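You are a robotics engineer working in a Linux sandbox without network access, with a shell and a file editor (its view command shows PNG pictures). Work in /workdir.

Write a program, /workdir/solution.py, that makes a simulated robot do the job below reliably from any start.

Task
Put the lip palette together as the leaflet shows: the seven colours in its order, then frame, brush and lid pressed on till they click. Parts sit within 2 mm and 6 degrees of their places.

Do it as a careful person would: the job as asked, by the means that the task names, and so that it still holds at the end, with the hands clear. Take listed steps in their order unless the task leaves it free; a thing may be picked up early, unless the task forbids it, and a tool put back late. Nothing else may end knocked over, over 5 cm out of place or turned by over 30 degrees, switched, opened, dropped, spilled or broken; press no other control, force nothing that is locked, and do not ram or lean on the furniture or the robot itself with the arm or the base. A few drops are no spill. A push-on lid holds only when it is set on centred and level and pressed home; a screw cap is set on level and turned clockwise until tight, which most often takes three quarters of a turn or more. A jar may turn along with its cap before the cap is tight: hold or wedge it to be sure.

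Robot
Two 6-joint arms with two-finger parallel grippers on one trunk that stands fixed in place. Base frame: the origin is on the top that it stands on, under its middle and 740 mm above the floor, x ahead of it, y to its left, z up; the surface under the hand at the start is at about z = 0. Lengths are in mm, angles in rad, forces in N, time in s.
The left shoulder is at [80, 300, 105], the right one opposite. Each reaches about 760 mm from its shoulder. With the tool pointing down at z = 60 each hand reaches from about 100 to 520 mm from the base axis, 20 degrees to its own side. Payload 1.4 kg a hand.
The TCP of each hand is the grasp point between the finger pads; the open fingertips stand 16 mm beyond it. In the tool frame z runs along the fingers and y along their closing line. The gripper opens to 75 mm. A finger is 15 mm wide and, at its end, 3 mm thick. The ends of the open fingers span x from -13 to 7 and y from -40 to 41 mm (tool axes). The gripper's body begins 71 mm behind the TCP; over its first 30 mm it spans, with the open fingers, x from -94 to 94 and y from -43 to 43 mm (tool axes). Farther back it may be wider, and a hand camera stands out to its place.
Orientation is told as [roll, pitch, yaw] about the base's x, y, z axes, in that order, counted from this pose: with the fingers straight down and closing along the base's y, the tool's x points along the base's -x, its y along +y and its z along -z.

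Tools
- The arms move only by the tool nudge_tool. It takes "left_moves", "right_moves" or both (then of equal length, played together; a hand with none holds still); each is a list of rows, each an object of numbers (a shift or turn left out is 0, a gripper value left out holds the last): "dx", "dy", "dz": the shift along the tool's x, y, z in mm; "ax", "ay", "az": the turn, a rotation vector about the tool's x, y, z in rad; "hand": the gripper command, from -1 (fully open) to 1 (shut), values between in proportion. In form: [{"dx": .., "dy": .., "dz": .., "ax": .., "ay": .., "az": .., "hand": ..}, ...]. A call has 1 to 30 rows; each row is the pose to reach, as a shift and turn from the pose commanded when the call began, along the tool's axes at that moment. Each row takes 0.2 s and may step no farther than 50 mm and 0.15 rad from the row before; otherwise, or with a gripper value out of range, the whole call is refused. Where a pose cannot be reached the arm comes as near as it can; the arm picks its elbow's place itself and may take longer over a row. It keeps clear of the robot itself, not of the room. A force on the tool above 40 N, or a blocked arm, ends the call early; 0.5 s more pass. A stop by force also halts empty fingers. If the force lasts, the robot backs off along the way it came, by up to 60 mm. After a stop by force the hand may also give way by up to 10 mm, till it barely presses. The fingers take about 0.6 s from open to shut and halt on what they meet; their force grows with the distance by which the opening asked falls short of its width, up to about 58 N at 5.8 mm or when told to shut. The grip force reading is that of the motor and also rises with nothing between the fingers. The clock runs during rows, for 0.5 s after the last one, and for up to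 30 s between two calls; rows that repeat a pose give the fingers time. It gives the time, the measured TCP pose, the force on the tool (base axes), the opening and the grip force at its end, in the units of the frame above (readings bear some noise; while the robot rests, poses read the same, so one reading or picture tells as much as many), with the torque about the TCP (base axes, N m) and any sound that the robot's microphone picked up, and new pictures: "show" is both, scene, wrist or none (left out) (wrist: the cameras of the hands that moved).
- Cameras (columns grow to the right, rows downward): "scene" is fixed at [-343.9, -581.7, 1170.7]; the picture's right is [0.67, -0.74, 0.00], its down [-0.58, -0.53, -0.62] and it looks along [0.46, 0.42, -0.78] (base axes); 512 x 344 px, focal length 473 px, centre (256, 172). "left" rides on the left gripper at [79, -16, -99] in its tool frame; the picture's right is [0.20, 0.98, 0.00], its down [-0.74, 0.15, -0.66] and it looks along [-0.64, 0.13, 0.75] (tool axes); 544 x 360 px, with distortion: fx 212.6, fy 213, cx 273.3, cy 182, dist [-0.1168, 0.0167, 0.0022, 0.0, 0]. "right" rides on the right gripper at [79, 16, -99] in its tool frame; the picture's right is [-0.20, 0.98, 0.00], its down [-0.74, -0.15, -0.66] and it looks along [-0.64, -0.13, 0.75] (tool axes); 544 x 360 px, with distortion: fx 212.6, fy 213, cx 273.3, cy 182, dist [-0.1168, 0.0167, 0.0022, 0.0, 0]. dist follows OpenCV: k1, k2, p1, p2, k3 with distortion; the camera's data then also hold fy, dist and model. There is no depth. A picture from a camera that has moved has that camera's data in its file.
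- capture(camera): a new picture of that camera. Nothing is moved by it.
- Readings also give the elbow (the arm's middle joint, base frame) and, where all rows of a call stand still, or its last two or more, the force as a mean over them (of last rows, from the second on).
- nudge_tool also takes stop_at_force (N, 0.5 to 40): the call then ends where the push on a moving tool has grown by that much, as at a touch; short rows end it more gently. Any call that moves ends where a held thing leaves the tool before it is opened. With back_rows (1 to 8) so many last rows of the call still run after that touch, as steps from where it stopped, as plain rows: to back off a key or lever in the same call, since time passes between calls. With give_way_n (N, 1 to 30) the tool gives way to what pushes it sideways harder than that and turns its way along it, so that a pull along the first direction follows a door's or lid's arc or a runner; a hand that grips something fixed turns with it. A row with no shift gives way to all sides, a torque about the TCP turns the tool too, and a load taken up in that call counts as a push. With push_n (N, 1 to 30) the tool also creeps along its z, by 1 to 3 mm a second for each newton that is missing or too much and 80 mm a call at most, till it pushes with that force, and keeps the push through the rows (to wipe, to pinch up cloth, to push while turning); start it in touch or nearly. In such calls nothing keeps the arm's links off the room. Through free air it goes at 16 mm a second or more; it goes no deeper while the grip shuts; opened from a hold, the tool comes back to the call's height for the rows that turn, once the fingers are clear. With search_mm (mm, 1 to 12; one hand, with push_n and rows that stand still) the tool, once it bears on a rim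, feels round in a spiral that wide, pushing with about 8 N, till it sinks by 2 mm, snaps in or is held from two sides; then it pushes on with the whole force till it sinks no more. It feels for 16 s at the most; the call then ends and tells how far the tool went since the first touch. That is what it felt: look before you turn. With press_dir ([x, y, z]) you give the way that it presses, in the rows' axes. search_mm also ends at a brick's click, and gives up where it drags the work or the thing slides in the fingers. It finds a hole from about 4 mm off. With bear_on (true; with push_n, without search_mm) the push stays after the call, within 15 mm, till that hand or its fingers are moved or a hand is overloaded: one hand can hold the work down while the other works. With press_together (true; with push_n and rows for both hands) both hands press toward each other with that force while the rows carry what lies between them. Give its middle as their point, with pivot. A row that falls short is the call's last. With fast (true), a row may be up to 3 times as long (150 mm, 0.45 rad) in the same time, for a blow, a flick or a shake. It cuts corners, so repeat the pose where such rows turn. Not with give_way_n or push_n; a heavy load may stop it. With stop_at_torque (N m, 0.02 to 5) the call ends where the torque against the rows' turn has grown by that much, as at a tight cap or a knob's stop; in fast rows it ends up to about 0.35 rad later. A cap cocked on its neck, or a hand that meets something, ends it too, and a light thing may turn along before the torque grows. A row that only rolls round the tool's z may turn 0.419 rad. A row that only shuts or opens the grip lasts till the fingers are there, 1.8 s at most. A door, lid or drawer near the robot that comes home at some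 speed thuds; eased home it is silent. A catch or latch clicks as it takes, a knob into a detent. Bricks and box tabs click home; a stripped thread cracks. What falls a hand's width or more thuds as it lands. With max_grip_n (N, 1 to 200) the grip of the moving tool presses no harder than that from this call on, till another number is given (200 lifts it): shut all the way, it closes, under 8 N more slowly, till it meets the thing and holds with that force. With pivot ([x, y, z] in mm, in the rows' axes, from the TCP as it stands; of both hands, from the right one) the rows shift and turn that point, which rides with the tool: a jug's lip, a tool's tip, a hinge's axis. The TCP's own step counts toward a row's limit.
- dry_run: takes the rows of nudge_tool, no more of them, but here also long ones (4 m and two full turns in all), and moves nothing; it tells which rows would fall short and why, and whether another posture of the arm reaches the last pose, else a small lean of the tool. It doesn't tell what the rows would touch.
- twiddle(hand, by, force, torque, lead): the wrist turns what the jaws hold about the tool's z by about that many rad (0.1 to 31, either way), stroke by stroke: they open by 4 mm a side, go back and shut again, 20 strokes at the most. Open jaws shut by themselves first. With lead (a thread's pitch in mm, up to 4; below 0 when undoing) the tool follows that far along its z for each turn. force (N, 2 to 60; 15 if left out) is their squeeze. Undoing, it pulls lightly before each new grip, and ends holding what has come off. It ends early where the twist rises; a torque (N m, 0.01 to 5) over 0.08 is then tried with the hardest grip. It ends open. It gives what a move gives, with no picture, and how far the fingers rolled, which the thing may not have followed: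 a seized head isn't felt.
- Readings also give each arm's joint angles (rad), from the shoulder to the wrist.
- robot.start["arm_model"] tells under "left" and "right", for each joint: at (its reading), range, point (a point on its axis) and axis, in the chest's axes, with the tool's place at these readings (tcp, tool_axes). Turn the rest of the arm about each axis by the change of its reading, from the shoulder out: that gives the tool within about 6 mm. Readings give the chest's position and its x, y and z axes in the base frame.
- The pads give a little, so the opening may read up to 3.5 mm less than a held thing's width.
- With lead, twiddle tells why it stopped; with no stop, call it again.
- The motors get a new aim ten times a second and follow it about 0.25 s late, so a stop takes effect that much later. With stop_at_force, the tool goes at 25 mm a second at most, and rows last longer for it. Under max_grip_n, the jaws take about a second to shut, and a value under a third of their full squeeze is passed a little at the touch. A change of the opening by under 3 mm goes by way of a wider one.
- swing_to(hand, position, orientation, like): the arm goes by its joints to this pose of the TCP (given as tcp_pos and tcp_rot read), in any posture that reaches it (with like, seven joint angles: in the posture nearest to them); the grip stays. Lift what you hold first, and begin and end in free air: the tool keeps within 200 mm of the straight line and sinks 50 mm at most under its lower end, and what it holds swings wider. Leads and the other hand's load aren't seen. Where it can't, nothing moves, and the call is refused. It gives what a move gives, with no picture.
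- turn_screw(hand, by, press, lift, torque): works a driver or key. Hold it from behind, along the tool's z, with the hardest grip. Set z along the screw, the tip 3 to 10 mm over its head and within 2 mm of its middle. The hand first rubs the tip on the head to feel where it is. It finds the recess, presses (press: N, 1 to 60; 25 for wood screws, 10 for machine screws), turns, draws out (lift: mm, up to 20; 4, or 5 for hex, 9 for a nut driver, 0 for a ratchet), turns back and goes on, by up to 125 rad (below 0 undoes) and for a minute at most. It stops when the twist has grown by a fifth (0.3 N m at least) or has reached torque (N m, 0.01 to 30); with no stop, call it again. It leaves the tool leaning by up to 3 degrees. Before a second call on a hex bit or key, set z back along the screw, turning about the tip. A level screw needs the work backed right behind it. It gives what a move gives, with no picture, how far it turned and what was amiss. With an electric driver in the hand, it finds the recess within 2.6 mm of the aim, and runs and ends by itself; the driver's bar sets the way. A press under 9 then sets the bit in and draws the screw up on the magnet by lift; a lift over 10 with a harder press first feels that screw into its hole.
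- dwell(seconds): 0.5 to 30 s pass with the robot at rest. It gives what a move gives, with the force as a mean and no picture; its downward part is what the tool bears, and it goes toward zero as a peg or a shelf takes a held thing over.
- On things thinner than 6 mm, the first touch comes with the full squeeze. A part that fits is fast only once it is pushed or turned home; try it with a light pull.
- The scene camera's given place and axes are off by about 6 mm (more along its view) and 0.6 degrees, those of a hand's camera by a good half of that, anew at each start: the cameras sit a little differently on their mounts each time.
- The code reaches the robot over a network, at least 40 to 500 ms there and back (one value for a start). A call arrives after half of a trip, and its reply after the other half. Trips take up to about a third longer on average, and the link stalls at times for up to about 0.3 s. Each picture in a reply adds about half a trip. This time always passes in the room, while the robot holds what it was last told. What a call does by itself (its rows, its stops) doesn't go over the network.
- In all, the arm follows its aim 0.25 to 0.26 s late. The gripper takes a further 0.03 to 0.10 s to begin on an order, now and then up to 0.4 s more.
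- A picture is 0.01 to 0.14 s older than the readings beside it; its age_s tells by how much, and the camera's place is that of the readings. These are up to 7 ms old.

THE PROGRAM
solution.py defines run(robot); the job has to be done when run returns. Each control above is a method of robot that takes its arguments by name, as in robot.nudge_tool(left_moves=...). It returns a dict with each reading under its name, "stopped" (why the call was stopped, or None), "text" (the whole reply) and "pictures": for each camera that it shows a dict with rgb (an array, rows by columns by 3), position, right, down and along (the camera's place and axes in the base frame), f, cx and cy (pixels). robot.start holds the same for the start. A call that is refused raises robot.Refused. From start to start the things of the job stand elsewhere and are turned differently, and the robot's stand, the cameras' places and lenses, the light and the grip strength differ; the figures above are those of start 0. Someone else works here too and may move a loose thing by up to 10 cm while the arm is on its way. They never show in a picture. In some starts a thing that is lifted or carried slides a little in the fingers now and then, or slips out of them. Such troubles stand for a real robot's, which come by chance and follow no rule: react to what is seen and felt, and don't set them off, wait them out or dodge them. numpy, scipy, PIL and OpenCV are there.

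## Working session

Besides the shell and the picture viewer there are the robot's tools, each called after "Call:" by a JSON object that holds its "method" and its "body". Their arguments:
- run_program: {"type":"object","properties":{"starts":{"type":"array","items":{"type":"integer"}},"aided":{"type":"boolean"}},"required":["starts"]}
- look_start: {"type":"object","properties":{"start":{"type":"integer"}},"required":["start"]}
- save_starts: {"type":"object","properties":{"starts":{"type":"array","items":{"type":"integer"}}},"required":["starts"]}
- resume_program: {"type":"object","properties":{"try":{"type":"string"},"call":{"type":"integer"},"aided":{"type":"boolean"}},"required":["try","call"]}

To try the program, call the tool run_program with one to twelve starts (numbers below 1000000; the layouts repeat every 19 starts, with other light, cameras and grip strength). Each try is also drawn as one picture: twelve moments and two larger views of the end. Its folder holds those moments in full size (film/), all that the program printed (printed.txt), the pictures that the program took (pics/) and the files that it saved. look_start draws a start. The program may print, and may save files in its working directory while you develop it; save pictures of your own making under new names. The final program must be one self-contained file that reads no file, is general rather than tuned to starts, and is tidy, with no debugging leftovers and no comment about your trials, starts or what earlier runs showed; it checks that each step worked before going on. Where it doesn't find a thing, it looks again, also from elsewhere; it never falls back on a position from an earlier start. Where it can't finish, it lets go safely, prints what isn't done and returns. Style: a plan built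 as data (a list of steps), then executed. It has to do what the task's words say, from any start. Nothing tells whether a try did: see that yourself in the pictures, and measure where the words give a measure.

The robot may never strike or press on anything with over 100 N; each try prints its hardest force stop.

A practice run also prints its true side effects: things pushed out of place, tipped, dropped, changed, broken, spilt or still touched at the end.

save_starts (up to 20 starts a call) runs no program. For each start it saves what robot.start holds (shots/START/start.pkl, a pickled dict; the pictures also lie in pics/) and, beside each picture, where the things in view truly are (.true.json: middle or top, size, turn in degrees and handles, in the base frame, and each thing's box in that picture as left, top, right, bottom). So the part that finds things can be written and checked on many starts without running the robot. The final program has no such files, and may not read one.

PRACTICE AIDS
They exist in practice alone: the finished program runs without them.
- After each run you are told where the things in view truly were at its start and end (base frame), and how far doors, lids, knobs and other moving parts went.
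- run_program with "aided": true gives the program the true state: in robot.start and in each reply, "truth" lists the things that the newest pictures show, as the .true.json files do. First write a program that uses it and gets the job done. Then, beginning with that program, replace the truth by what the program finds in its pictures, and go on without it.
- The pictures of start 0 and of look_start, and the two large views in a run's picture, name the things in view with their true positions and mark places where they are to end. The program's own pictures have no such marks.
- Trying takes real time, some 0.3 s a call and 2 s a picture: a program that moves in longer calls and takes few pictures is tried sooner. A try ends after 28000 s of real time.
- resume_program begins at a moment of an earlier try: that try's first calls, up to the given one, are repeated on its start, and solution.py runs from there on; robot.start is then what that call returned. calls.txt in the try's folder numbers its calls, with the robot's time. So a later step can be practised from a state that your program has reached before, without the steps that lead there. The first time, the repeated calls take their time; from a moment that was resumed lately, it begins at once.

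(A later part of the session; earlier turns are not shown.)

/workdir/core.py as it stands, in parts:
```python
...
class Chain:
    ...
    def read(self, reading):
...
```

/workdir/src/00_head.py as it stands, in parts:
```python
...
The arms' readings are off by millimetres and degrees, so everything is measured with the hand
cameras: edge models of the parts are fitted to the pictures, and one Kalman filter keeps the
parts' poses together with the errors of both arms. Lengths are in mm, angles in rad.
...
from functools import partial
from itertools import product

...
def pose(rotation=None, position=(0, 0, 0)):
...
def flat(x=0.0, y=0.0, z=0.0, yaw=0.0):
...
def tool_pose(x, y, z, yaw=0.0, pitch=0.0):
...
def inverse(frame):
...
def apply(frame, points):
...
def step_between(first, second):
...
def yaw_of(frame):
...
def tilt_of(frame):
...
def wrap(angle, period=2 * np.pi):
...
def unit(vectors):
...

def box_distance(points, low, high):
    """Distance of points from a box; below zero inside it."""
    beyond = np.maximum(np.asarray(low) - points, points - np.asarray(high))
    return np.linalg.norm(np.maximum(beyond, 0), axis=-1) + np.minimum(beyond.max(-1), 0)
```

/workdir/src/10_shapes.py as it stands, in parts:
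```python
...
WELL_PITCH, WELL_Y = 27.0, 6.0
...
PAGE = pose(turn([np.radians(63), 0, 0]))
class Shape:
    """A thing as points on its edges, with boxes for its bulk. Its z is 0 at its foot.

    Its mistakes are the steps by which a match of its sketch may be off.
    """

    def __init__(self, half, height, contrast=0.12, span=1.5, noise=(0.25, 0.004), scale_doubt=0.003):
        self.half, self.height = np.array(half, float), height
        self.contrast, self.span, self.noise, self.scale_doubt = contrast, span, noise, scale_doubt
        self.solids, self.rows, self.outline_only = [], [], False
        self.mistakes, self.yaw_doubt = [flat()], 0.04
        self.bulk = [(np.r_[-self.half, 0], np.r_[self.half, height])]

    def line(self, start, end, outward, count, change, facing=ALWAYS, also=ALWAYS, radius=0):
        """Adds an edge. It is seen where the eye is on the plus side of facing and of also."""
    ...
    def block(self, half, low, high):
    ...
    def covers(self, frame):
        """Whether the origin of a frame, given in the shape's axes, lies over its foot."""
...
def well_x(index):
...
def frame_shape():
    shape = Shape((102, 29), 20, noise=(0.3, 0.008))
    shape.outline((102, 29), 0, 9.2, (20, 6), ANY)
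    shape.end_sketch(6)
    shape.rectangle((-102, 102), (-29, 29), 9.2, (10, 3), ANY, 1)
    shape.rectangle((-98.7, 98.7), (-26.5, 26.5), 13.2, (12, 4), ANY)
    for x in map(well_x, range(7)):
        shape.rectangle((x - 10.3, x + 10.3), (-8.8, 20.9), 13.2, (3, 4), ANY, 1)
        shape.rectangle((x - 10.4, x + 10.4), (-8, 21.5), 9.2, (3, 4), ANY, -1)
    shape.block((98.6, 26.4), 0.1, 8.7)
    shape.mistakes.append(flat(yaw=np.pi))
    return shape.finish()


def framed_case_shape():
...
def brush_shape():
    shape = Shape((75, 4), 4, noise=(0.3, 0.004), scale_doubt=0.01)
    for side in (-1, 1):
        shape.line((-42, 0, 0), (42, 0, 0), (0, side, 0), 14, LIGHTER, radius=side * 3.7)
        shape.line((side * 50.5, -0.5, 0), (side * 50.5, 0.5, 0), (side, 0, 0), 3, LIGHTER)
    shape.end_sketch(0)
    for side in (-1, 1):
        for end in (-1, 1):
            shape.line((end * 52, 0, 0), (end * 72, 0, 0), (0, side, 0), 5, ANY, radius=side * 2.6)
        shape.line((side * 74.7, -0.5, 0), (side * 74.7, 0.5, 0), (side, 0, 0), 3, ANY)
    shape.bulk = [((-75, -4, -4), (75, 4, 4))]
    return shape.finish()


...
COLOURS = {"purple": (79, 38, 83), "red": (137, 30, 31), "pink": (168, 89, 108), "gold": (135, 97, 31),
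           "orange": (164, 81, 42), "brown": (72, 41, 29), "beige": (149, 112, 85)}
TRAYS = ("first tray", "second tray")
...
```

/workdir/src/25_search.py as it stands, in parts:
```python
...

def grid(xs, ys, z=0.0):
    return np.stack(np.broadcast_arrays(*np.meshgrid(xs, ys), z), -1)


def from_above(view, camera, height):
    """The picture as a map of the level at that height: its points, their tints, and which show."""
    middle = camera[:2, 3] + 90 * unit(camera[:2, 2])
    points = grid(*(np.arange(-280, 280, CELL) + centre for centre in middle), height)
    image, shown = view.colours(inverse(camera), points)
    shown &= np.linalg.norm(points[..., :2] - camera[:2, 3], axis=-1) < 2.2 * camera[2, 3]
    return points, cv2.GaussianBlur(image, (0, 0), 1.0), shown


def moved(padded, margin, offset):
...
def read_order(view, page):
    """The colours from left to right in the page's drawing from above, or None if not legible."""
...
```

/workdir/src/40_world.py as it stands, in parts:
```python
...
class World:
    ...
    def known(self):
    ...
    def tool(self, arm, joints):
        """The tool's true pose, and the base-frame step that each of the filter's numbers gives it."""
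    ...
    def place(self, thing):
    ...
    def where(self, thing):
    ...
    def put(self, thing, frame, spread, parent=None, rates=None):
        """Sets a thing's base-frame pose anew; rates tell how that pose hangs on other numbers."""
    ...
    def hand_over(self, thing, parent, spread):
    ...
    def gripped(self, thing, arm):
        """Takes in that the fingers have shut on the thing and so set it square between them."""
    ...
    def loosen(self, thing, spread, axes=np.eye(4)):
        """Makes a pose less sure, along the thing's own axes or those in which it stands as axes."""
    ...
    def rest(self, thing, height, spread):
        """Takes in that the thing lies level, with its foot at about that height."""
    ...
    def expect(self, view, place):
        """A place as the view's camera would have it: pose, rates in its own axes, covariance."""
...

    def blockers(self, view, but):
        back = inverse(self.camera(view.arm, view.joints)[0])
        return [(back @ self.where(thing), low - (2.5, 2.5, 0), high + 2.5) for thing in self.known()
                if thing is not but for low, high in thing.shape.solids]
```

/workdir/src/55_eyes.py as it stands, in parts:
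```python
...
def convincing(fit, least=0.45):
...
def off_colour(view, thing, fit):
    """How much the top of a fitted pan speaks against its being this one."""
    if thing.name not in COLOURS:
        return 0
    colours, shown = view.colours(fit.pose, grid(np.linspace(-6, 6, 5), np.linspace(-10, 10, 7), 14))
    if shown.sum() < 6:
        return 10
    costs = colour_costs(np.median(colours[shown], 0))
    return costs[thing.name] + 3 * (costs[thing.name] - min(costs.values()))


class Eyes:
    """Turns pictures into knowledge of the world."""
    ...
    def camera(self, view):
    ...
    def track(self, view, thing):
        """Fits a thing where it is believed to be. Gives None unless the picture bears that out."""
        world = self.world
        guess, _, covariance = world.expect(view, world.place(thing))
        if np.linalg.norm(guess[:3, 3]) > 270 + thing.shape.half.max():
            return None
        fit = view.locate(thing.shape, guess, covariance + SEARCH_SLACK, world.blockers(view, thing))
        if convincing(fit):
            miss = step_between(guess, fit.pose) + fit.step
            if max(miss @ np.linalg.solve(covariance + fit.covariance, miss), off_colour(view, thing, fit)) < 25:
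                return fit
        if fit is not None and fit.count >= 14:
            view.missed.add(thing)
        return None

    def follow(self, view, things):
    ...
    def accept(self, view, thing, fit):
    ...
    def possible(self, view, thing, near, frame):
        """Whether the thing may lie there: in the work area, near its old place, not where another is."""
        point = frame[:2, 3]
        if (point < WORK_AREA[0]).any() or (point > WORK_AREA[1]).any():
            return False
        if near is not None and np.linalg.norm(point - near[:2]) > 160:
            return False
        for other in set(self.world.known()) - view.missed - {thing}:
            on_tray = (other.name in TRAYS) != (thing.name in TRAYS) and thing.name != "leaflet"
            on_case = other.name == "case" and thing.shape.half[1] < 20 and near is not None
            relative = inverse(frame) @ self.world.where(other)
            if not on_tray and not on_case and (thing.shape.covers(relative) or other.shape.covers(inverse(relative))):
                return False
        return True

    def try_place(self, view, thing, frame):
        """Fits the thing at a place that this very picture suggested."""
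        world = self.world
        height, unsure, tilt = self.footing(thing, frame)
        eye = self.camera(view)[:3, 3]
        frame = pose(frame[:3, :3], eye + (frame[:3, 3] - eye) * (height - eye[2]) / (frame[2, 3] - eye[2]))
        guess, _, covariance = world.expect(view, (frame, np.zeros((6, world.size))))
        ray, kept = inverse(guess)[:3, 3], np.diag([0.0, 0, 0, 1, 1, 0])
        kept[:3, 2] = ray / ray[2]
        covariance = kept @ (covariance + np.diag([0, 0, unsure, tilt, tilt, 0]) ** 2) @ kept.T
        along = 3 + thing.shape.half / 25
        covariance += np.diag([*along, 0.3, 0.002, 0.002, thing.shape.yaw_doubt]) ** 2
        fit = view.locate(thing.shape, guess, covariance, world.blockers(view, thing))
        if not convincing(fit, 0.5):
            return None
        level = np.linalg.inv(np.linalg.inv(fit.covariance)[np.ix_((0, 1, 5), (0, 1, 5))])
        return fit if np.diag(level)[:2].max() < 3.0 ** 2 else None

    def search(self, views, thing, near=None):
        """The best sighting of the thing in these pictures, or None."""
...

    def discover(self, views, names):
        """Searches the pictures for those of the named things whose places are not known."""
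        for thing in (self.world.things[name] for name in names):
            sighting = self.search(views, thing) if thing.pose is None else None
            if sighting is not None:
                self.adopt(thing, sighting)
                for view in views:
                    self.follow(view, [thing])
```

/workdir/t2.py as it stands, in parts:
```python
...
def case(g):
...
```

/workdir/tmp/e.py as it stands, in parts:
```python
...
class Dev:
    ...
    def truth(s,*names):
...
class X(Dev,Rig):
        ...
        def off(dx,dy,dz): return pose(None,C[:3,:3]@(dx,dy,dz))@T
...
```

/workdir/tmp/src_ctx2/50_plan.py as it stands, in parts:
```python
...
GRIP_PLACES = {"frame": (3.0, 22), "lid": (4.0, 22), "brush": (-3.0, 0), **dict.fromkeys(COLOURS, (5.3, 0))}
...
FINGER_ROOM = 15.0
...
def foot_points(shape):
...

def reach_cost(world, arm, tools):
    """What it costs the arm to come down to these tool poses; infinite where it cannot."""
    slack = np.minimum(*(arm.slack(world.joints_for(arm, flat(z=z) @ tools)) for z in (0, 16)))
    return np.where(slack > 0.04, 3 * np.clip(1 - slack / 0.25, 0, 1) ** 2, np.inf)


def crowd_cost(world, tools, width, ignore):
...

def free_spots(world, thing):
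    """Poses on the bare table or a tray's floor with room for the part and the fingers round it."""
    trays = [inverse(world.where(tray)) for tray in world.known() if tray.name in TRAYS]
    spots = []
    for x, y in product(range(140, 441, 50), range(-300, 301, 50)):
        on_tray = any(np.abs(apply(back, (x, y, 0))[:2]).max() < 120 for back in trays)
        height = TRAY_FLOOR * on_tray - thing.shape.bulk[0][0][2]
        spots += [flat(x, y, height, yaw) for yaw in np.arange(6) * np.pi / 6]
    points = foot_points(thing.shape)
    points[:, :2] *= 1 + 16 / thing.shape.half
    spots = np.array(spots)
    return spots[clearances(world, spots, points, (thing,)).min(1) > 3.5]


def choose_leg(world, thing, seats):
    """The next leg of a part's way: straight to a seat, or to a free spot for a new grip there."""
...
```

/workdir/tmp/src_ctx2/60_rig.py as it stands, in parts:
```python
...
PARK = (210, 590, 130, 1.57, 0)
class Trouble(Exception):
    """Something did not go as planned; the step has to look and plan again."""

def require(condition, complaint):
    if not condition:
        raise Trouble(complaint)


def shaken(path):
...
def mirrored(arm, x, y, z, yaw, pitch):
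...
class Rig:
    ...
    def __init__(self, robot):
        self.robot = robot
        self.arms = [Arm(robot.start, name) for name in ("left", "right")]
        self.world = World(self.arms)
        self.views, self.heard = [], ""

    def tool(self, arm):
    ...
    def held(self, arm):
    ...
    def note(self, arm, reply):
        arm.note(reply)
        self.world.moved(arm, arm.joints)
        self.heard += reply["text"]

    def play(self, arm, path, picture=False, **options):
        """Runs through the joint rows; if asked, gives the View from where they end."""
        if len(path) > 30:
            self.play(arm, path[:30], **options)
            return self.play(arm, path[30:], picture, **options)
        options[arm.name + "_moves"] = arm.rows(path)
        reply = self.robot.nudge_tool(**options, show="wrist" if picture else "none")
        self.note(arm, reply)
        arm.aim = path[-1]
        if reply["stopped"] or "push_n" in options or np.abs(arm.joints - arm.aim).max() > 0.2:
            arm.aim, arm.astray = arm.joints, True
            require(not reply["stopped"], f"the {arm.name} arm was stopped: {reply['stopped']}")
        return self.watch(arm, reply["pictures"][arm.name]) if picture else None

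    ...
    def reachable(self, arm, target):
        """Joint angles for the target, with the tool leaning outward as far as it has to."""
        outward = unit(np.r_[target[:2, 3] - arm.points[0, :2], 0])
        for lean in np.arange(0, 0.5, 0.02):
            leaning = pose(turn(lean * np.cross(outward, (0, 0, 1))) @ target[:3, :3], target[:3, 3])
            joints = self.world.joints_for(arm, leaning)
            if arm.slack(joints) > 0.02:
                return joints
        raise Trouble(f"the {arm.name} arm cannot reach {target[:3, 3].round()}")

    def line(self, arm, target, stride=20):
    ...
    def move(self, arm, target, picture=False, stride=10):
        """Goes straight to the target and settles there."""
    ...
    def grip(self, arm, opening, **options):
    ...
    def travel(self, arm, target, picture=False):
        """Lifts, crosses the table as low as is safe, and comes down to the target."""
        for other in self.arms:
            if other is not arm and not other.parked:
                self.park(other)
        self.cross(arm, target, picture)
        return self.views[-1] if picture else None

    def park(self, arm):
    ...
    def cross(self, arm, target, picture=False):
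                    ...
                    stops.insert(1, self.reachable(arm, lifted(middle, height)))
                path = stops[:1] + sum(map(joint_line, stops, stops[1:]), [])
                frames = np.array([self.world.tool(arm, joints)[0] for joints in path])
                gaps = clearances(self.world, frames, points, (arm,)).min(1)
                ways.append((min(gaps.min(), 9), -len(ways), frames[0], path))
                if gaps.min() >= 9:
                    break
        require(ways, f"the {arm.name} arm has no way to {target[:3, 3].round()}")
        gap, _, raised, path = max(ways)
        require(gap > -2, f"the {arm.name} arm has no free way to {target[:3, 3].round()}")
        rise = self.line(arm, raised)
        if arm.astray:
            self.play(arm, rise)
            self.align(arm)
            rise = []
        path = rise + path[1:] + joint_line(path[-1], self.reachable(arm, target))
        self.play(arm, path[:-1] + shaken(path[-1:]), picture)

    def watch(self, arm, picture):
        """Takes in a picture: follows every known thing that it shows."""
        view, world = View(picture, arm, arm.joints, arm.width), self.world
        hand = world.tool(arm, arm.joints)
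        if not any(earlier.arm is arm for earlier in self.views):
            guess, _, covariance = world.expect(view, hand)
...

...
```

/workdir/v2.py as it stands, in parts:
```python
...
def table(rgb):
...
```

```bash
cd /workdir
python3 - <<'E'
s=open('src/40_world.py').read()
a=s.index('    def blockers')
s=s[:a]+'''    def blockers(self, view, thing, guess):
        """Boxes that may hide a thing which is guessed to have that pose in the camera's axes."""
        back = inverse(self.camera(view.arm, view.joints)[0])
        return [(guess @ other.pose if other.parent is thing else back @ self.where(other),
                 low - (2.5, 2.5, 0), high + 2.5)
                for other in self.known() if other is not thing for low, high in other.shape.solids]
'''
open('src/40_world.py','w').write(s)

s=open('src/10_shapes.py').read()
s=s.replace('self.mistakes, self.yaw_doubt = [flat()], 0.04','self.mistakes, self.yaw_doubt, self.reddish, self.least = [flat()], 0.04, None, 0.52')
s=s.replace('''    Its mistakes are the steps by which a match of its sketch may be off.
''','''    Its mistakes are the steps by which a match of its sketch may be off. To be taken as found,
    the least share of its edges has to show, and its reddish points have to look so.
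''')
s=s.replace('''    shape.block((98.6, 26.4), 0.1, 8.7)
''','''    shape.block((98.6, 26.4), 0.1, 8.7)
    shape.reddish = grid(well_x(np.arange(6) + 0.5), np.linspace(-8, 22, 6), 13.2)
''')
s=s.replace('''    shape.bulk = [((-75, -4, -4), (75, 4, 4))]
''','''    shape.bulk = [((-75, -4, -4), (75, 4, 4))]
    shape.reddish, shape.least = grid(np.r_[-69:-52:3, 54:71:3], [0]), 0.62
''')
open('src/10_shapes.py','w').write(s)
s=open('src/25_search.py').read()
a=s.index('def grid');b=s.index('def from_above');g=s[a:b];s=s[:a]+s[b:]
open('src/25_search.py','w').write(s)
s=open('src/00_head.py').read()
s=s.replace('def box_distance',g+'def box_distance')
open('src/00_head.py','w').write(s)

s=open('src/55_eyes.py').read()
s=s.replace('world.blockers(view, thing))','world.blockers(view, thing, guess))')
s=s.replace('if not convincing(fit, 0.5):','if not convincing(fit, thing.shape.least):')
s=s.replace('''    """How much the top of a fitted pan speaks against its being this one."""
    if thing.name not in COLOURS:
''','''    """How much the colour of what was fitted speaks against its being this thing."""
    if thing.shape.reddish is not None:
        colours, shown = view.colours(fit.pose, thing.shape.reddish)
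        return 30 * (shown.sum() > 3 and np.median(colours[shown][:, 1]) < 0.45)
    if thing.name not in COLOURS:
''')
a=s.index('        for other in set(self.world.known()) - view.missed');b=s.index('    def try_place')
s=s[:a]+'''        for other in set(self.world.known()) - view.missed - {thing}:
            on_tray = (other.name in TRAYS) != (thing.name in TRAYS) and thing.name != "leaflet"
            in_case = other.name == "case" or other.parent is not None and not {thing.name, other.name} <= set(COLOURS)
            if not on_tray and not isinstance(other.parent, Arm) and not (in_case and near is not None):
                relative = inverse(frame) @ self.world.where(other)
                if thing.shape.covers(relative) or other.shape.covers(inverse(relative)):
                    return False
        return True

'''+s[b:]
a=s.index('    def discover')
s=s[:a]+'''    def discover(self, views, things, near=None):
        """Searches the pictures for those of the things whose places are not known."""
        for thing in things:
            sighting = self.search(views, thing, near) if thing.pose is None else None
            if sighting is not None:
                self.adopt(thing, sighting)
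                for view in views:
                    self.follow(view, [thing])

    def confirm(self, view, thing):
        """Whether a lying thing shows in the picture, where it was or, having been moved, nearby."""
        fit, rival = self.track(view, thing), self.search([view], thing, self.world.where(thing)[:3, 3])
        if rival is not None and (fit is None or rival.fit.merit > 1.15 * fit.merit + 3):
            self.adopt(thing, rival)
        elif fit is not None:
            self.accept(view, thing, fit)
        return thing in view.seen

    def follow_held(self, view, thing):
        """Whether a held thing shows in the picture; it may have slid in the fingers."""
        for slide in (0, 3, 8):
            self.world.loosen(thing, (slide, 0, slide, 0, slide / 30, 0), thing.pose)
            self.follow(view, [thing])
            if thing in view.seen or thing not in view.missed:
                break
        return thing in view.seen
'''
open('src/55_eyes.py','w').write(s)

s=open('src/60_rig.py').read()
a=s.index('    def watch(self');s=s[:a].rstrip()+'\n'
s=s.replace('''        self.views, self.heard = [], ""
''','''        self.eyes, self.heard = Eyes(self.world), ""
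''')
s=s.replace('return self.watch(arm, reply["pictures"][arm.name]) if picture else None','return self.eyes.take(arm, reply["pictures"][arm.name]) if picture else None')
s=s.replace('''        self.cross(arm, target, picture)
        return self.views[-1] if picture else None
''','''        return self.cross(arm, target, picture)
''')
s=s.replace("        self.play(arm, path[:-1] + shaken(path[-1:]), picture)\n","        return self.play(arm, path[:-1] + shaken(path[-1:]), picture)\n")
s=s.replace('''        self.heard += reply["text"]
''','''        self.heard += " ".join(line for line in reply["text"].splitlines() if "heard" in line)
''')
open('src/60_rig.py','w').write(s)
E
cat > src/70_job.py <<'E'
# ---------------------------------------------------------------- the job

# Places of the left tool (x, y, z, yaw, pitch) from which its camera takes in its half of the table.
TOUR = [(330, 280, 140, 0, 0), (330, 90, 130, -0.2, -0.25), (260, -10, 130, -1.4, 0), (260, 150, 140, -1.57, 0),
        (260, 330, 140, -1.4, 0), (260, 470, 140, 1.4, 0), PARK]
SECOND_TOUR = [(250, 180, 135, -0.5, 0), (190, 100, 130, -1.9, 0), (340, 130, 125, -1.2, 0), (240, 300, 135, 0, 0),
               (330, 400, 130, 0.5, 0), (200, 380, 130, 1.7, 0), (200, 230, 130, -1.8, 0), (300, 540, 125, 1.1, 0),
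               (150, 560, 130, 1.7, 0)]
COVER_SEATS = {"frame": [flat(0, 0, 5)], "brush": [flat(0, -17.5, 24, yaw) for yaw in (0, np.pi)],
               "lid": [flat(0, 0, 14, yaw) for yaw in (0, np.pi)]}
# Where to try a part again, in the case's axes, when it has not gone in.
SECOND_TRIES = {"brush": [(0, 0), (2.5, 0), (-2.5, 0), (0, 1.5), (0, -1.5), (5, 0), (-5, 0)],
                None: [(0, 0), (0, 0), (2, 0), (-2, 0), (0, 2), (0, -2)]}
ATTEMPTS = 9


def pan_seats(well):
    return [flat(well_x(well), WELL_Y, 5, yaw) for yaw in (0, np.pi)]


def raised(frame, height):
    return flat(z=height) @ frame


class Job(Rig):
    """The steps of the job. Each may be called again after a Trouble, and goes on from what it finds."""

    def __init__(self, robot):
        super().__init__(robot)
        self.things, self.case = self.world.things, self.world.things["case"]
        self.views, self.order, self.last_seen, self.fixed = [], None, {}, set()

    # ------------------------------------------------------------ looking

    def tour(self, places):
        return [(arm, mirrored(arm, *place)) for arm in self.arms for place in places
                if arm.side > 0 or place[1] < 450]

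    def vantages(self, point):
        """Tool poses from which a hand camera has that point of the table in full view."""
        arms = sorted(self.arms, key=lambda arm: np.linalg.norm(point[:2] - arm.points[0, :2]))
        for arm, swing in product(arms, (0, 1.1, -1.1)):
            away = point[:2] - arm.points[0, :2]
            yaw = np.arctan2(away[1], away[0]) + swing
            away = away - 25 * np.array([np.cos(yaw), np.sin(yaw)])
            if np.linalg.norm(away) < 560:
                spot = arm.points[0, :2] + unit(away) * np.clip(np.linalg.norm(away), 170, 350)
                yield arm, tool_pose(*spot, 120, yaw)

    def landmarks(self, view, *but):
        """Follows the things that lie about, which keeps the arm's errors known."""
        self.eyes.follow(view, [thing for thing in self.world.known()
                                if thing not in but and thing.parent is None])

    def glance(self, arm, target):
        """A picture from that tool pose, or None if the arm cannot get there."""
        try:
            view = self.travel(arm, target, True)
        except Unreachable:
            return None
        self.landmarks(view)
        return view

    def forget(self, thing):
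        self.last_seen[thing] = self.world.where(thing)[:3, 3]
        thing.pose = thing.parent = None

    def seek(self, thing):
        """Looks for a thing whose place is not known: round its last place, then all over."""
        near = self.last_seen.get(thing)
        rounds = [(self.vantages(near), near)] if near is not None else []
        for places, centre in rounds + [(self.tour(SECOND_TOUR), None), (self.tour(TOUR), None)]:
            for arm, target in places:
                if thing.pose is not None:
                    return
                view = self.glance(arm, target)
                self.eyes.discover([view] if view else [], [thing], centre)
        require(thing.pose is not None, f"the {thing.name} is nowhere to be seen")

    def sight(self, view, thing, *but):
        """Makes sure of a lying thing's place in a picture. Gives how far it has been moved."""
        before = self.world.where(thing)
        self.landmarks(view, thing, *but)
        if not self.eyes.confirm(view, thing):
            self.forget(thing)
            raise Trouble(f"the {thing.name} is not where it was")
        ends = [apply(frame, foot_points(thing.shape)[[0, -1]]) for frame in (before, self.world.where(thing))]
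        return np.linalg.norm(ends[0] - ends[1], axis=1).max()

    # ------------------------------------------------------------ handling

    def holds(self, arm, thing):
        """Whether the fingers are as far apart as that thing is wide."""
        width = 2 * np.abs(thing.pose[1, :2]) @ thing.shape.half
        return abs(arm.width + 1 - width) < 3.5

    def check_hold(self, view, thing):
        require(self.holds(view.arm, thing), f"the {thing.name} is not between the fingers")
        self.eyes.follow_held(view, thing)

    def pick(self, thing, arm, grip):
        def above(height):
            return raised(self.world.where(thing) @ grip.tool, height)

        arm.opening = 75
        require(self.sight(self.travel(arm, above(45), True), thing) < 20, f"the {thing.name} has been moved")
        arm.opening = min(grip.width + FINGER_ROOM, 75)
        view = self.move(arm, above(min(thing.shape.height - GRIP_PLACES[thing.name][0] + 7, 18)), True)
        require(self.sight(view, thing) < 12, f"the {thing.name} has been moved")
        self.move(arm, above(0), stride=4)
        require(self.tool(arm)[2, 3] < above(3.5)[2, 3], f"the fingers did not get down round the {thing.name}")
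        self.grip(arm, 0, max_grip_n=25 if thing.name in COLOURS else 40)
        self.world.gripped(thing, arm)
        require(self.holds(arm, thing), f"the fingers did not take the {thing.name}")
        view = self.move(arm, raised(self.tool(arm), 26), True)
        self.check_hold(view, thing)
        self.landmarks(view)

    def let_go(self, arm, thing, parent):
        """Opens the fingers, lifts them clear, and gives the picture from there."""
        self.grip(arm, min(arm.width + 12, 75))
        self.world.hand_over(thing, parent, (1, 1, 2, 0.05, 0.05, 0.04))
        return self.move(arm, raised(self.tool(arm), 26), True)

    def set_down(self, thing, spot):
        arm = thing.parent
        view = self.travel(arm, raised(spot @ inverse(thing.pose), 24), True)
        self.landmarks(view)
        self.check_hold(view, thing)
        self.move(arm, raised(spot @ inverse(thing.pose), -2), stride=3)
        view = self.let_go(arm, thing, None)
        self.world.rest(thing, spot[2, 3], 0.5)
        self.sight(view, thing)

    def fetch(self, thing, seats):
        """Gets the thing into a hand that can bring it to one of its seats, and gives that seat."""
        for _ in range(4):
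            if not isinstance(thing.parent, Arm):
                self.seek(self.case)
                self.seek(thing)
                leg, direct = choose_leg(self.world, thing, seats)
                require(leg.arm is not None, f"no hand can take the {thing.name}")
                self.pick(thing, leg.arm, leg.grip)
                if not direct:
                    self.set_down(thing, leg.goal)
                    continue
            if self.case.pose is not None:
                costs = held_costs(self.world, thing, self.world.where(self.case) @ np.array(seats), True)
                if costs.min() < np.inf:
                    return seats[costs.argmin()]
                self.put_aside(thing)
            else:
                self.seek(self.case)
        raise Trouble(f"the {thing.name} cannot be brought to the case")

    def put_aside(self, thing):
        spots = free_spots(self.world, thing)
        spots = np.r_[spots, spots @ flat(yaw=np.pi)]
        costs = held_costs(self.world, thing, spots, False)
        costs += np.linalg.norm(spots[:, :2, 3] - self.world.where(thing)[:2, 3], axis=1) / 100
        require(costs.min() < np.inf, f"there is no place to put the {thing.name} down")
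        self.set_down(thing, spots[costs.argmin()])

    def over(self, thing, seat, height, x=0.0, y=0.0):
        """The tool pose that holds the thing so far over its seat, shifted along the case's axes."""
        return self.world.where(self.case) @ flat(x, y, height) @ seat @ inverse(thing.pose)

    def off_seat(self, thing, seats):
        """The step from the nearest of its seats to the thing."""
        frame = inverse(self.world.where(self.case)) @ self.world.where(thing)
        return min((step_between(seat, frame) for seat in seats), key=lambda step: abs(step[5]))

    def aim(self, view, thing):
        """Takes in a picture of the case from the hand that holds the thing."""
        self.check_hold(view, thing)
        require(self.sight(view, self.case) < 15, "the case has been moved")
        self.eyes.follow(view, [pan for pan in self.world.known() if pan.parent is self.case])

    # ------------------------------------------------------------ steps

    def survey(self):
        """Finds all the things."""
        views = [self.eyes.take(arm, self.robot.start["pictures"][arm.name]) for arm in self.arms if not self.views]
        self.views += views
        self.views += filter(None, (self.glance(arm, target) for arm, target in self.tour(TOUR)))
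        things = [self.things[name] for name in (*TRAYS, "case", "frame", "leaflet", "brush", "lid", *COLOURS)]
        self.eyes.discover(self.views, things)
        for arm in self.arms:
            self.world.moved(arm, arm.joints)
        for thing in things[len(TRAYS):]:
            self.seek(thing)

    def read_leaflet(self):
        """Reads the order of the colours."""
        leaflet = self.things["leaflet"]
        drawing = apply(self.world.where(leaflet), (150, 30, 0))
        places = [(arm, tool_pose(*(drawing[:2] - (back, aside)), 115, np.arctan2(aside, back + 80), -0.25))
                  for (back, aside), arm in product(((190, 0), (220, 90), (220, -90), (250, 0)),
                                                    self.arms[::1 if drawing[1] > 0 else -1])]
        for view in chain(self.views, (self.glance(*place) for place in places)):
            if view is not None:
                self.order = read_order(view, self.world.expect(view, self.world.place(leaflet))[0] @ PAGE)
            if self.order:
                return
        self.forget(leaflet)
        self.seek(leaflet)
        raise Trouble("the leaflet is not legible")

    def lay(self, well):
        """Lays into a well the pan that the leaflet shows there."""
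        pan, seats = self.things[self.order[well]], pan_seats(well)
        seat = self.fetch(pan, seats)
        arm = pan.parent
        self.aim(self.travel(arm, self.over(pan, seat, 24), True), pan)
        for x, y in SECOND_TRIES[None]:
            self.aim(self.move(arm, self.over(pan, seat, 9, x, y), True), pan)
            self.move(arm, self.over(pan, seat, -2, x, y), stride=3)
            if self.off_seat(pan, seats)[2] < 2.2:
                break
        view = self.let_go(arm, pan, self.case)
        self.sight(view, self.case)
        self.eyes.follow(view, [pan])
        if pan not in view.seen or not seated(self.off_seat(pan, seats)):
            self.world.hand_over(pan, None, (1, 1, 1, 0.05, 0.05, 0.05))
            raise Trouble(f"the {pan.name} pan does not sit in its well")
        self.settle(pan, seat)

    def settle(self, thing, seat):
        self.world.put(thing, self.world.where(self.case) @ seat, (0.5, 0.5, 0.2, 0.003, 0.003, 0.02),
                       self.case, self.world.place(self.case)[1])

    def press_on(self, name):
        """Sets the frame, the brush or the lid on the case and presses till it clicks."""
        thing = self.things[name]
        seat = self.fetch(thing, COVER_SEATS[name])
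        arm = thing.parent
        for x, y in SECOND_TRIES.get(name, SECOND_TRIES[None]):
            aside = min((-62, 62), key=lambda y: reach_cost(self.world, arm, self.over(thing, seat, 20, 0, y)))
            aside = 0 if name == "brush" else aside
            self.aim(self.travel(arm, self.over(thing, seat, 26, 0, aside), True), thing)
            self.aim(self.move(arm, self.over(thing, seat, 20 if aside else 10, 0, aside), True), thing)
            if aside:
                self.check_hold(self.move(arm, self.over(thing, seat, 20, x, y), True), thing)
            self.heard = ""
            for depth in (2, 6, 11, 17):
                self.move(arm, self.over(thing, seat, -depth, x, y), stride=3)
                if "snap" in self.heard or "click" in self.heard:
                    return self.leave_on(thing)
            self.move(arm, self.over(thing, seat, 20, x, y))
        raise Trouble(f"the {name} does not click home")

    def leave_on(self, thing):
        """Lets go of a part that has clicked home; from now on it counts as part of the case."""
        arm, self.case.shape = thing.parent, FRAMED_CASE
        for part in self.world.known():
            if part is thing or part.parent is self.case:
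                part.pose = part.parent = None
        self.fixed.add(thing)
        self.world.loosen(self.case, (1.5, 1.5, 0, 0, 0, 0.01))
        with suppress(Trouble):
            self.move(arm, self.tool(arm))
            self.grip(arm, min(arm.width + 14, 75))
            self.move(arm, raised(self.tool(arm), 30))

    def withdraw(self):
        """Takes the hands clear."""
        for arm in self.arms:
            arm.opening = 75
            if not arm.parked:
                self.park(arm)

    def recover(self):
        """After a Trouble: notes what has left the fingers, and lifts the hands."""
        for arm in self.arms:
            thing = self.held(arm)
            if thing is not None and not self.holds(arm, thing):
                self.forget(thing)
            with suppress(Trouble):
                if self.held(arm) is None and arm.width < 70:
                    self.grip(arm, max(arm.opening, min(arm.width + 14, 75)))
                if self.tool(arm)[2, 3] < 60:
                    self.play(arm, self.line(arm, raised(self.tool(arm), 35), 8))

    def give_up(self):
        for arm in self.arms:
            with suppress(Trouble):
                if self.held(arm) is not None:
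                    self.put_aside(self.held(arm))
        with suppress(Trouble):
            self.withdraw()


def seated(step):
    return np.abs(step[:2]).max() < 2.5 and step[2] < 2 and np.abs(step[3:]).max() < 0.12


PLAN = [("survey",), ("read_leaflet",), *(("lay", well) for well in range(7)),
        *(("press_on", name) for name in ("frame", "brush", "lid")), ("withdraw",)]


def carry_out(job, action, *arguments):
    for _ in range(ATTEMPTS):
        try:
            getattr(job, action)(*arguments)
            return True
        except Trouble as trouble:
            print(f"{action}: {trouble}")
            job.recover()
    return False


def run(robot):
    job = Job(robot)
    for index, step in enumerate(PLAN):
        if not carry_out(job, *step):
            job.give_up()
            print("Not done:", ", ".join(" ".join(map(str, step)) for step in PLAN[index:]))
            return
    print("The palette is put together.")
E
python3 - <<'E'
s=open('/workdir/src/50_plan.py').read()
s=s.replace('def free_spots','''def held_costs(world, thing, goals, into_case):
    """What it costs the arm that holds a part to set it at each of these poses."""
    tools, lengthwise = goals @ inverse(thing.pose), abs(thing.pose[1, 1]) > 0.7
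    ignore = (thing, world.things["case"]) if into_case else (thing,)
    costs = reach_cost(world, thing.parent, tools, 0.01) + crowd_cost(world, tools, thing.parent.width, ignore)
    return costs if lengthwise or not into_case else costs + np.inf


def free_spots''')
s=s.replace('def reach_cost(world, arm, tools):','def reach_cost(world, arm, tools, least=0.04):').replace('np.where(slack > 0.04,','np.where(slack > least,')
open('/workdir/src/50_plan.py','w').write(s)
s=open('/workdir/src/60_rig.py').read()
s=s.replace('''def require(condition, complaint):
    if not condition:
        raise Trouble(complaint)
''','''class Unreachable(Trouble):
    """The arm has no way to a pose, and has not moved."""


def require(condition, complaint, kind=Trouble):
    if not condition:
        raise kind(complaint)
''')
s=s.replace('raise Trouble(f"the {arm.name} arm cannot reach','raise Unreachable(f"the {arm.name} arm cannot reach')
s=s.replace('{target[:3, 3].round()}")\n        gap,','{target[:3, 3].round()}", Unreachable)\n        gap,').replace('no free way to {target[:3, 3].round()}")','no free way to {target[:3, 3].round()}", Unreachable)')
s=s.replace('gap, _, raised, path = max(ways)','gap, _, top, path = max(ways)').replace('self.line(arm, raised)','self.line(arm, top)')
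open('/workdir/src/60_rig.py','w').write(s)
s=open('/workdir/src/10_shapes.py').read()
s+='FRAMED_CASE = framed_case_shape()\n'
open('/workdir/src/10_shapes.py','w').write(s)
s=open('/workdir/src/00_head.py').read()
s=s.replace('import product','import chain, product')
open('/workdir/src/00_head.py','w').write(s)
E
cat > dbg.py <<'E'
# development wrapper: logs calls, fits and (aided) truth; never feeds truth to the program
import pickle,time,traceback
np.set_printoptions(precision=1,suppress=True,linewidth=220)
TN={'palette case':'case','palette frame':'frame','lip brush':'brush','clear palette lid':'lid','cover tray':'first tray','refill tray':'second tray','palette leaflet':'leaflet',**{c+' colour pan':c for c in COLOURS}}
def tposes(tr):
    T={TN[t['name']]:flat(*t['centre'][:2],t['centre'][2] if 'brush' in t['name'] else t['foot_top_z'][0],np.radians(t['yaw'])) for t in tr if t['name'] in TN}
    return T
OUT=open('out.txt','w')
def pr(*a): print(*a,file=OUT,flush=True)
class Spy:
    def __init__(s,r,n=0): s.r=r;s.start=r.start;s.Refused=r.Refused;s.log=[r.start]+[{}]*n;s.truth={};s.fresh=set();s.take(r.start)
    def take(s,r):
        s.fresh=set()
        for t in r.get('truth',[]):
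            if t['name'] in TN: s.truth[TN[t['name']]]=t;s.fresh.add(TN[t['name']])
    def __getattr__(s,n):
        def f(**k):
            r=getattr(s.r,n)(**k);s.log.append(dict(r,call=(n,k)));s.take(r);return r
        return f
class DEyes(Eyes):
    def take(s,a,p):
        v=super().take(a,p);v.i=len(s.job.robot.log)-1;v.rec=s.job.robot.log[-1].setdefault('fits',[]) if v.i else [];s.job.robot.log[-1]['toolcam']=s.world.expect(v,s.world.tool(a,a.joints))[0];return v
    def track(s,v,t):
        box=[];o=v.locate
        v.locate=lambda *a,**k:box.append((o(*a,**k),a[1])) or box[-1][0]
        f=super().track(v,t);del v.locate
        if box and box[-1][0] and box[-1][0].count>=14:
            g,guess=box[-1];v.rec.append((t.name,t.shape is FRAMED_CASE,g.pose,guess,f is not None))
            if f is None or t.name==s.job.focus or t.name=='case': s.job.fits.append('%s%s:%.2f/%d%s'%('' if f else '!',t.name[:3],g.quality,g.count,'/c%.0f'%off_colour(v,t,g) if off_colour(v,t,g)>8 else ''))
        return f
    def adopt(s,t,g):
        old=s.world.where(t)[:3,3] if t.pose is not None else None
        super().adopt(t,g);g.view.rec.append((t.name,t.shape is FRAMED_CASE,g.fit.pose,g.fit.pose,True));pr('   ADOPT',t.name,'v',g.view.i,'q%.2f n%d m%.0f'%(g.fit.quality,g.fit.count,g.fit.merit),old,'->',s.world.where(t)[:3,3],np.degrees(yaw_of(s.world.where(t))).round(),s.job.robot.truth.get(t.name,{}).get('centre'),s.job.robot.truth.get(t.name,{}).get('yaw'))
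class DJob(Job):
    def __init__(s,r):
        super().__init__(r);s.eyes=DEyes(s.world);s.eyes.job=s;s.fits=[];s.focus=None;s.pending=None
    def flush(s):
        if s.pending: pr(s.pending,*s.fits,s.cmp());s.pending=None;s.fits=[]
    def cmp(s):
        raw=s.robot.truth;T=tposes(raw.values());W=s.world;n=s.focus
        if n not in T or 'case' not in T: return ''
        o='| T'+('' if n in s.robot.fresh else '?')+' %s %d t%d'%(T[n][:3,3].astype(int),raw[n]['yaw'],raw[n]['tilt']);t=W.things[n]
        c=inverse(T['case'])@T[n];near=np.linalg.norm(c[:2,3])<130
        if near: o+=' inC %s'%c[:2,3]
        if t.pose is not None:
            e=W.where(t)
            if near and s.case.pose is not None: ec=inverse(W.where(s.case))@e;o+=' dC %s %.1f'%(ec[:3,3]-c[:3,3],np.degrees(wrap(yaw_of(ec)-yaw_of(c),np.pi)))
            else: o+=' d %s %.1f'%(e[:3,3]-T[n][:3,3],np.degrees(wrap(yaw_of(e)-yaw_of(T[n]),np.pi)))
        return o
    def note(s,a,r):
        super().note(a,r);n,k=s.robot.log[-1]['call']
        s.pending=' '.join(map(str,[len(s.robot.log)-1,a.name[0],n[:2]+('P' if r.get('pictures') else ''),s.tool(a)[:3,3],'Fz%.0f'%a.force[2],'w%.0f'%a.width,'STOP '+r['stopped'][:110] if r['stopped'] else '',*[l[:150] for l in r['text'].split('\n') if not l.startswith(('left_','right_','time','chest','stopped')) and 'joints allow' not in l and l]]))
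    def play(s,*a,**k): s.flush();return super().play(*a,**k)
    def align(s,*a,**k): s.flush();return super().align(*a,**k)
    def fetch(s,t,seats): s.flush();s.focus=t.name;return super().fetch(t,seats)
    def pick(s,t,a,g): s.flush();pr('   PICK',t.name,a.name,'lean %.2f'%(np.pi-tilt_of(g.tool)),'w',g.width);return super().pick(t,a,g)
    def set_down(s,t,p): s.flush();pr('   SETDOWN',p[:3,3]);return super().set_down(t,p)
    def state(s):
        W=s.world
        return dict(start=s.robot.start,n=len(s.robot.log)-1,cov=W.covariance.copy(),order=s.order,framed=s.case.shape is FRAMED_CASE,last={t.name:p for t,p in s.last_seen.items()},things={t.name:(t.pose,t.parent and t.parent.name) for t in W.known()},**{a.name:(a.aim,a.opening,a.astray,a.parked,W.errors[a].copy(),W.joints[a]) for a in s.arms})
    @classmethod
    def load(cls,robot,d):
        sp=Spy(robot,d['n']);sp.start=sp.log[0]=d['start'];s=cls(sp);W=s.world;W.covariance=d['cov'];par={None:None,**{a.name:a for a in s.arms},**W.things};s.order=d['order'];s.eyes.calibrated=set(s.arms)
        s.last_seen={W.things[n]:p for n,p in d['last'].items()}
        if d['framed']: s.case.shape=FRAMED_CASE
        for a in s.arms: a.aim,a.opening,a.astray,a.parked,W.errors[a],W.joints[a]=d[a.name];a.note(robot.start)
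        for n,(p,q) in d['things'].items(): W.things[n].pose=p;W.things[n].parent=par[q]
        return s
import builtins
def print(*a): JOB.flush();pr('>>',*a);builtins.print(*a)
def run(robot):
    global JOB
    first=0
    if RESUME: first=RESUME[1];job=DJob.load(robot,pickle.load(open('/workdir/runs/%s/states.pkl'%RESUME[0],'rb'))[first])
    else: job=DJob(Spy(robot))
    JOB=job;S={};t0=time.time()
    try:
        for i,step in enumerate(PLAN):
            if i<first or i in SKIP: continue
            job.flush();S[i]=job.state();pr('== step',i,step,'after call',len(job.robot.log)-1,'t%.0f'%(time.time()-t0),job.order if i==2 else '')
            if not carry_out(job,*step): job.give_up();print('Not done:',step);break
        else: print('The palette is put together.')
    except Exception: pr(traceback.format_exc());raise
    finally:
        job.flush();pr('end t%.0f'%(time.time()-t0));pickle.dump(S,open('states.pkl','wb'))
        for r in job.robot.log:
            for p in r.get('pictures',{}).values(): p['rgb']=np.asarray(p['rgb'],np.uint8)
        pickle.dump(job.robot.log,open('log.pkl','wb'))
E
cat > mk.sh <<'E'
#!/bin/bash
# mk.sh ["('run',step)"] ["skip set"] -> debug build
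cd /workdir; (cat dbg.py; echo "RESUME=${1:-None};SKIP=${2:-()}") > tmp/e.py; ./build.sh tmp/e.py
E
chmod +x mk.sh; ./mk.sh; python3 -c "import core"; df -h /workdir | tail -1; du -sh runs
```

```text
/dev/vda        252G  4.1G   78G   5% /
441M	runs
```

Call:
{"method": "run_program", "body": {"starts": [0], "aided": true}}

```text
start 0: the program crashed; ended at 0 s after 0 calls; force stops 0; side effects: none; picture: runs/017_start0/film.png
truly, at the start (base frame, mm): palette case middle [209.0, -54.0, 5.0], turned -76.0 degrees; beige colour pan middle [297.0, 76.0, 7.0], turned -106.0 degrees; gold colour pan middle [376.0, 403.0, 7.0], turned -178.0 degrees; orange colour pan middle [173.0, 171.0, 7.0], turned 100.0 degrees; pink colour pan middle [247.0, 303.0, 12.0], turned -124.0 degrees; red colour pan middle [371.0, 328.0, 12.0], turned 93.0 degrees; purple colour pan middle [427.0, 168.0, 12.0], turned 134.0 degrees; brown colour pan middle [343.0, 185.0, 12.0], turned -1.0 degrees; palette frame middle [275.0, -318.0, 15.0], turned -96.0 degrees; lip brush middle [438.0, -334.0, 19.0], turned -96.0 degrees; clear palette lid middle [364.0, -327.0, 13.0], turned -96.0 degrees; cover tray middle [351.0, -325.0, 10.0], turned -96.0 degrees; refill tray middle [345.0, 235.0, 5.0], turned -90.0 degrees; palette leaflet middle [595.0, 39.0, 133.0], turned -89.0 degrees
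truly, at the end (base frame, mm): palette case middle [209.0, -54.0, 5.0], turned -76.0 degrees; beige colour pan middle [297.0, 76.0, 7.0], turned -106.0 degrees; gold colour pan middle [376.0, 403.0, 7.0], turned -178.0 degrees; orange colour pan middle [173.0, 171.0, 7.0], turned 100.0 degrees; pink colour pan middle [247.0, 303.0, 12.0], turned -124.0 degrees; red colour pan middle [371.0, 328.0, 12.0], turned 93.0 degrees; purple colour pan middle [427.0, 168.0, 12.0], turned 134.0 degrees; brown colour pan middle [343.0, 185.0, 12.0], turned -1.0 degrees; palette frame middle [275.0, -318.0, 15.0], turned -96.0 degrees; lip brush middle [438.0, -334.0, 19.0], turned -96.0 degrees; clear palette lid middle [364.0, -327.0, 13.0], turned -96.0 degrees; cover tray middle [351.0, -325.0, 10.0], turned -96.0 degrees; refill tray middle [345.0, 235.0, 5.0], turned -90.0 degrees; palette leaflet middle [595.0, 39.0, 133.0], turned -89.0 degrees
Traceback (most recent call last):
  File "solution.py", line 1674, in run
    job.flush();S[i]=job.state();pr('== step',i,step,'after call',len(job.robot.log)-1,'t%.0f'%(time.time()-t0),job.order if i==2 else '')
                                 ~~^^^^^^^^^^^^^^^^^^^^^^^^^^^^^^^^^^^^^^^^^^^^^^^^^^^^^^^^^^^^^^^^^^^^^^^^^^^^^^^^^^^^^^^^^^^^^^^^^^^^^^^
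  File "solution.py", line 1603, in pr
    def pr(*a): print(*a,file=OUT,flush=True)
                ~~~~~^^^^^^^^^^^^^^^^^^^^^^^^
TypeError: print() got an unexpected keyword argument 'file'

During handling of the above exception, another exception occurred:

Traceback (most recent call last):
  File "solution.py", line 1677, in run
    except Exception: pr(traceback.format_exc());raise
                      ~~^^^^^^^^^^^^^^^^^^^^^^^^
  File "solution.py", line 1603, in pr
    def pr(*a): print(*a,file=OUT,flush=True)
                ~~~~~^^^^^^^^^^^^^^^^^^^^^^^^
TypeError: print() got an unexpected keyword argument 'file'

During handling of the above exception, another exception occurred:

Traceback (most recent call last):
  File "solution.py", line 1679, in run
    job.flush();pr('end t%.0f'%(time.time()-t0));pickle.dump(S,open('states.pkl','wb'))
                ~~^^^^^^^^^^^^^^^^^^^^^^^^^^^^^^
  File "solution.py", line 1603, in pr
    def pr(*a): print(*a,file=OUT,flush=True)
                ~~~~~^^^^^^^^^^^^^^^^^^^^^^^^
TypeError: print() got an unexpected keyword argument 'file'
```

```bash
cd /workdir && sed -i 's/^def pr(\*a): print(\*a,file=OUT,flush=True)/import builtins\ndef pr(*a): builtins.print(*a,file=OUT,flush=True)/' dbg.py && ./mk.sh && wc -l core.py && (python3 -m pyflakes core.py 2>&1 | head)
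```

```text
1592 core.py
python3.13: No module named pyflakes
```

Call:
{"method": "run_program", "body": {"starts": [0], "aided": true}}

```text
start 0: the program ran to its end; ended at 1106 s after 321 calls; force stops 0; side effects: none; picture: runs/018_start0/film.png
truly, at the start (base frame, mm): palette case middle [209.0, -54.0, 5.0], turned -76.0 degrees; beige colour pan middle [297.0, 76.0, 7.0], turned -106.0 degrees; gold colour pan middle [376.0, 403.0, 7.0], turned -178.0 degrees; orange colour pan middle [173.0, 171.0, 7.0], turned 100.0 degrees; pink colour pan middle [247.0, 303.0, 12.0], turned -124.0 degrees; red colour pan middle [371.0, 328.0, 12.0], turned 93.0 degrees; purple colour pan middle [427.0, 168.0, 12.0], turned 134.0 degrees; brown colour pan middle [343.0, 185.0, 12.0], turned -1.0 degrees; palette frame middle [275.0, -318.0, 15.0], turned -96.0 degrees; lip brush middle [438.0, -334.0, 19.0], turned -96.0 degrees; clear palette lid middle [364.0, -327.0, 13.0], turned -96.0 degrees; cover tray middle [351.0, -325.0, 10.0], turned -96.0 degrees; refill tray middle [345.0, 235.0, 5.0], turned -90.0 degrees; palette leaflet middle [595.0, 39.0, 133.0], turned -89.0 degrees
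truly, at the end (base frame, mm): palette case middle [209.0, -54.0, 5.0], turned -76.0 degrees; beige colour pan middle [195.0, 26.0, 12.0], turned -76.0 degrees; gold colour pan middle [201.0, 0.0, 12.0], turned 104.0 degrees; orange colour pan middle [209.0, -30.0, 14.0], turned 104.0 degrees; pink colour pan middle [247.0, 303.0, 12.0], turned -124.0 degrees; red colour pan middle [371.0, 328.0, 12.0], turned 93.0 degrees; purple colour pan middle [427.0, 168.0, 12.0], turned 134.0 degrees; brown colour pan middle [343.0, 185.0, 12.0], turned -1.0 degrees; palette frame middle [275.0, -318.0, 15.0], turned -96.0 degrees; lip brush middle [438.0, -334.0, 19.0], turned -96.0 degrees; clear palette lid middle [364.0, -327.0, 13.0], turned -96.0 degrees; cover tray middle [351.0, -325.0, 10.0], turned -96.0 degrees; refill tray middle [345.0, 235.0, 5.0], turned -90.0 degrees
lay: the beige pan does not sit in its well
lay: the beige pan does not sit in its well
lay: the beige pan does not sit in its well
lay: the beige pan does not sit in its well
lay: the orange pan does not sit in its well
lay: the orange pan does not sit in its well
lay: the orange pan does not sit in its well
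lay: the orange pan does not sit in its well
lay: the orange pan does not sit in its well
lay: the orange pan does not sit in its well
lay: the orange pan does not sit in its well
lay: the orange pan does not sit in its well
lay: the orange pan does not sit in its well
Not done: ('lay', 2)
```

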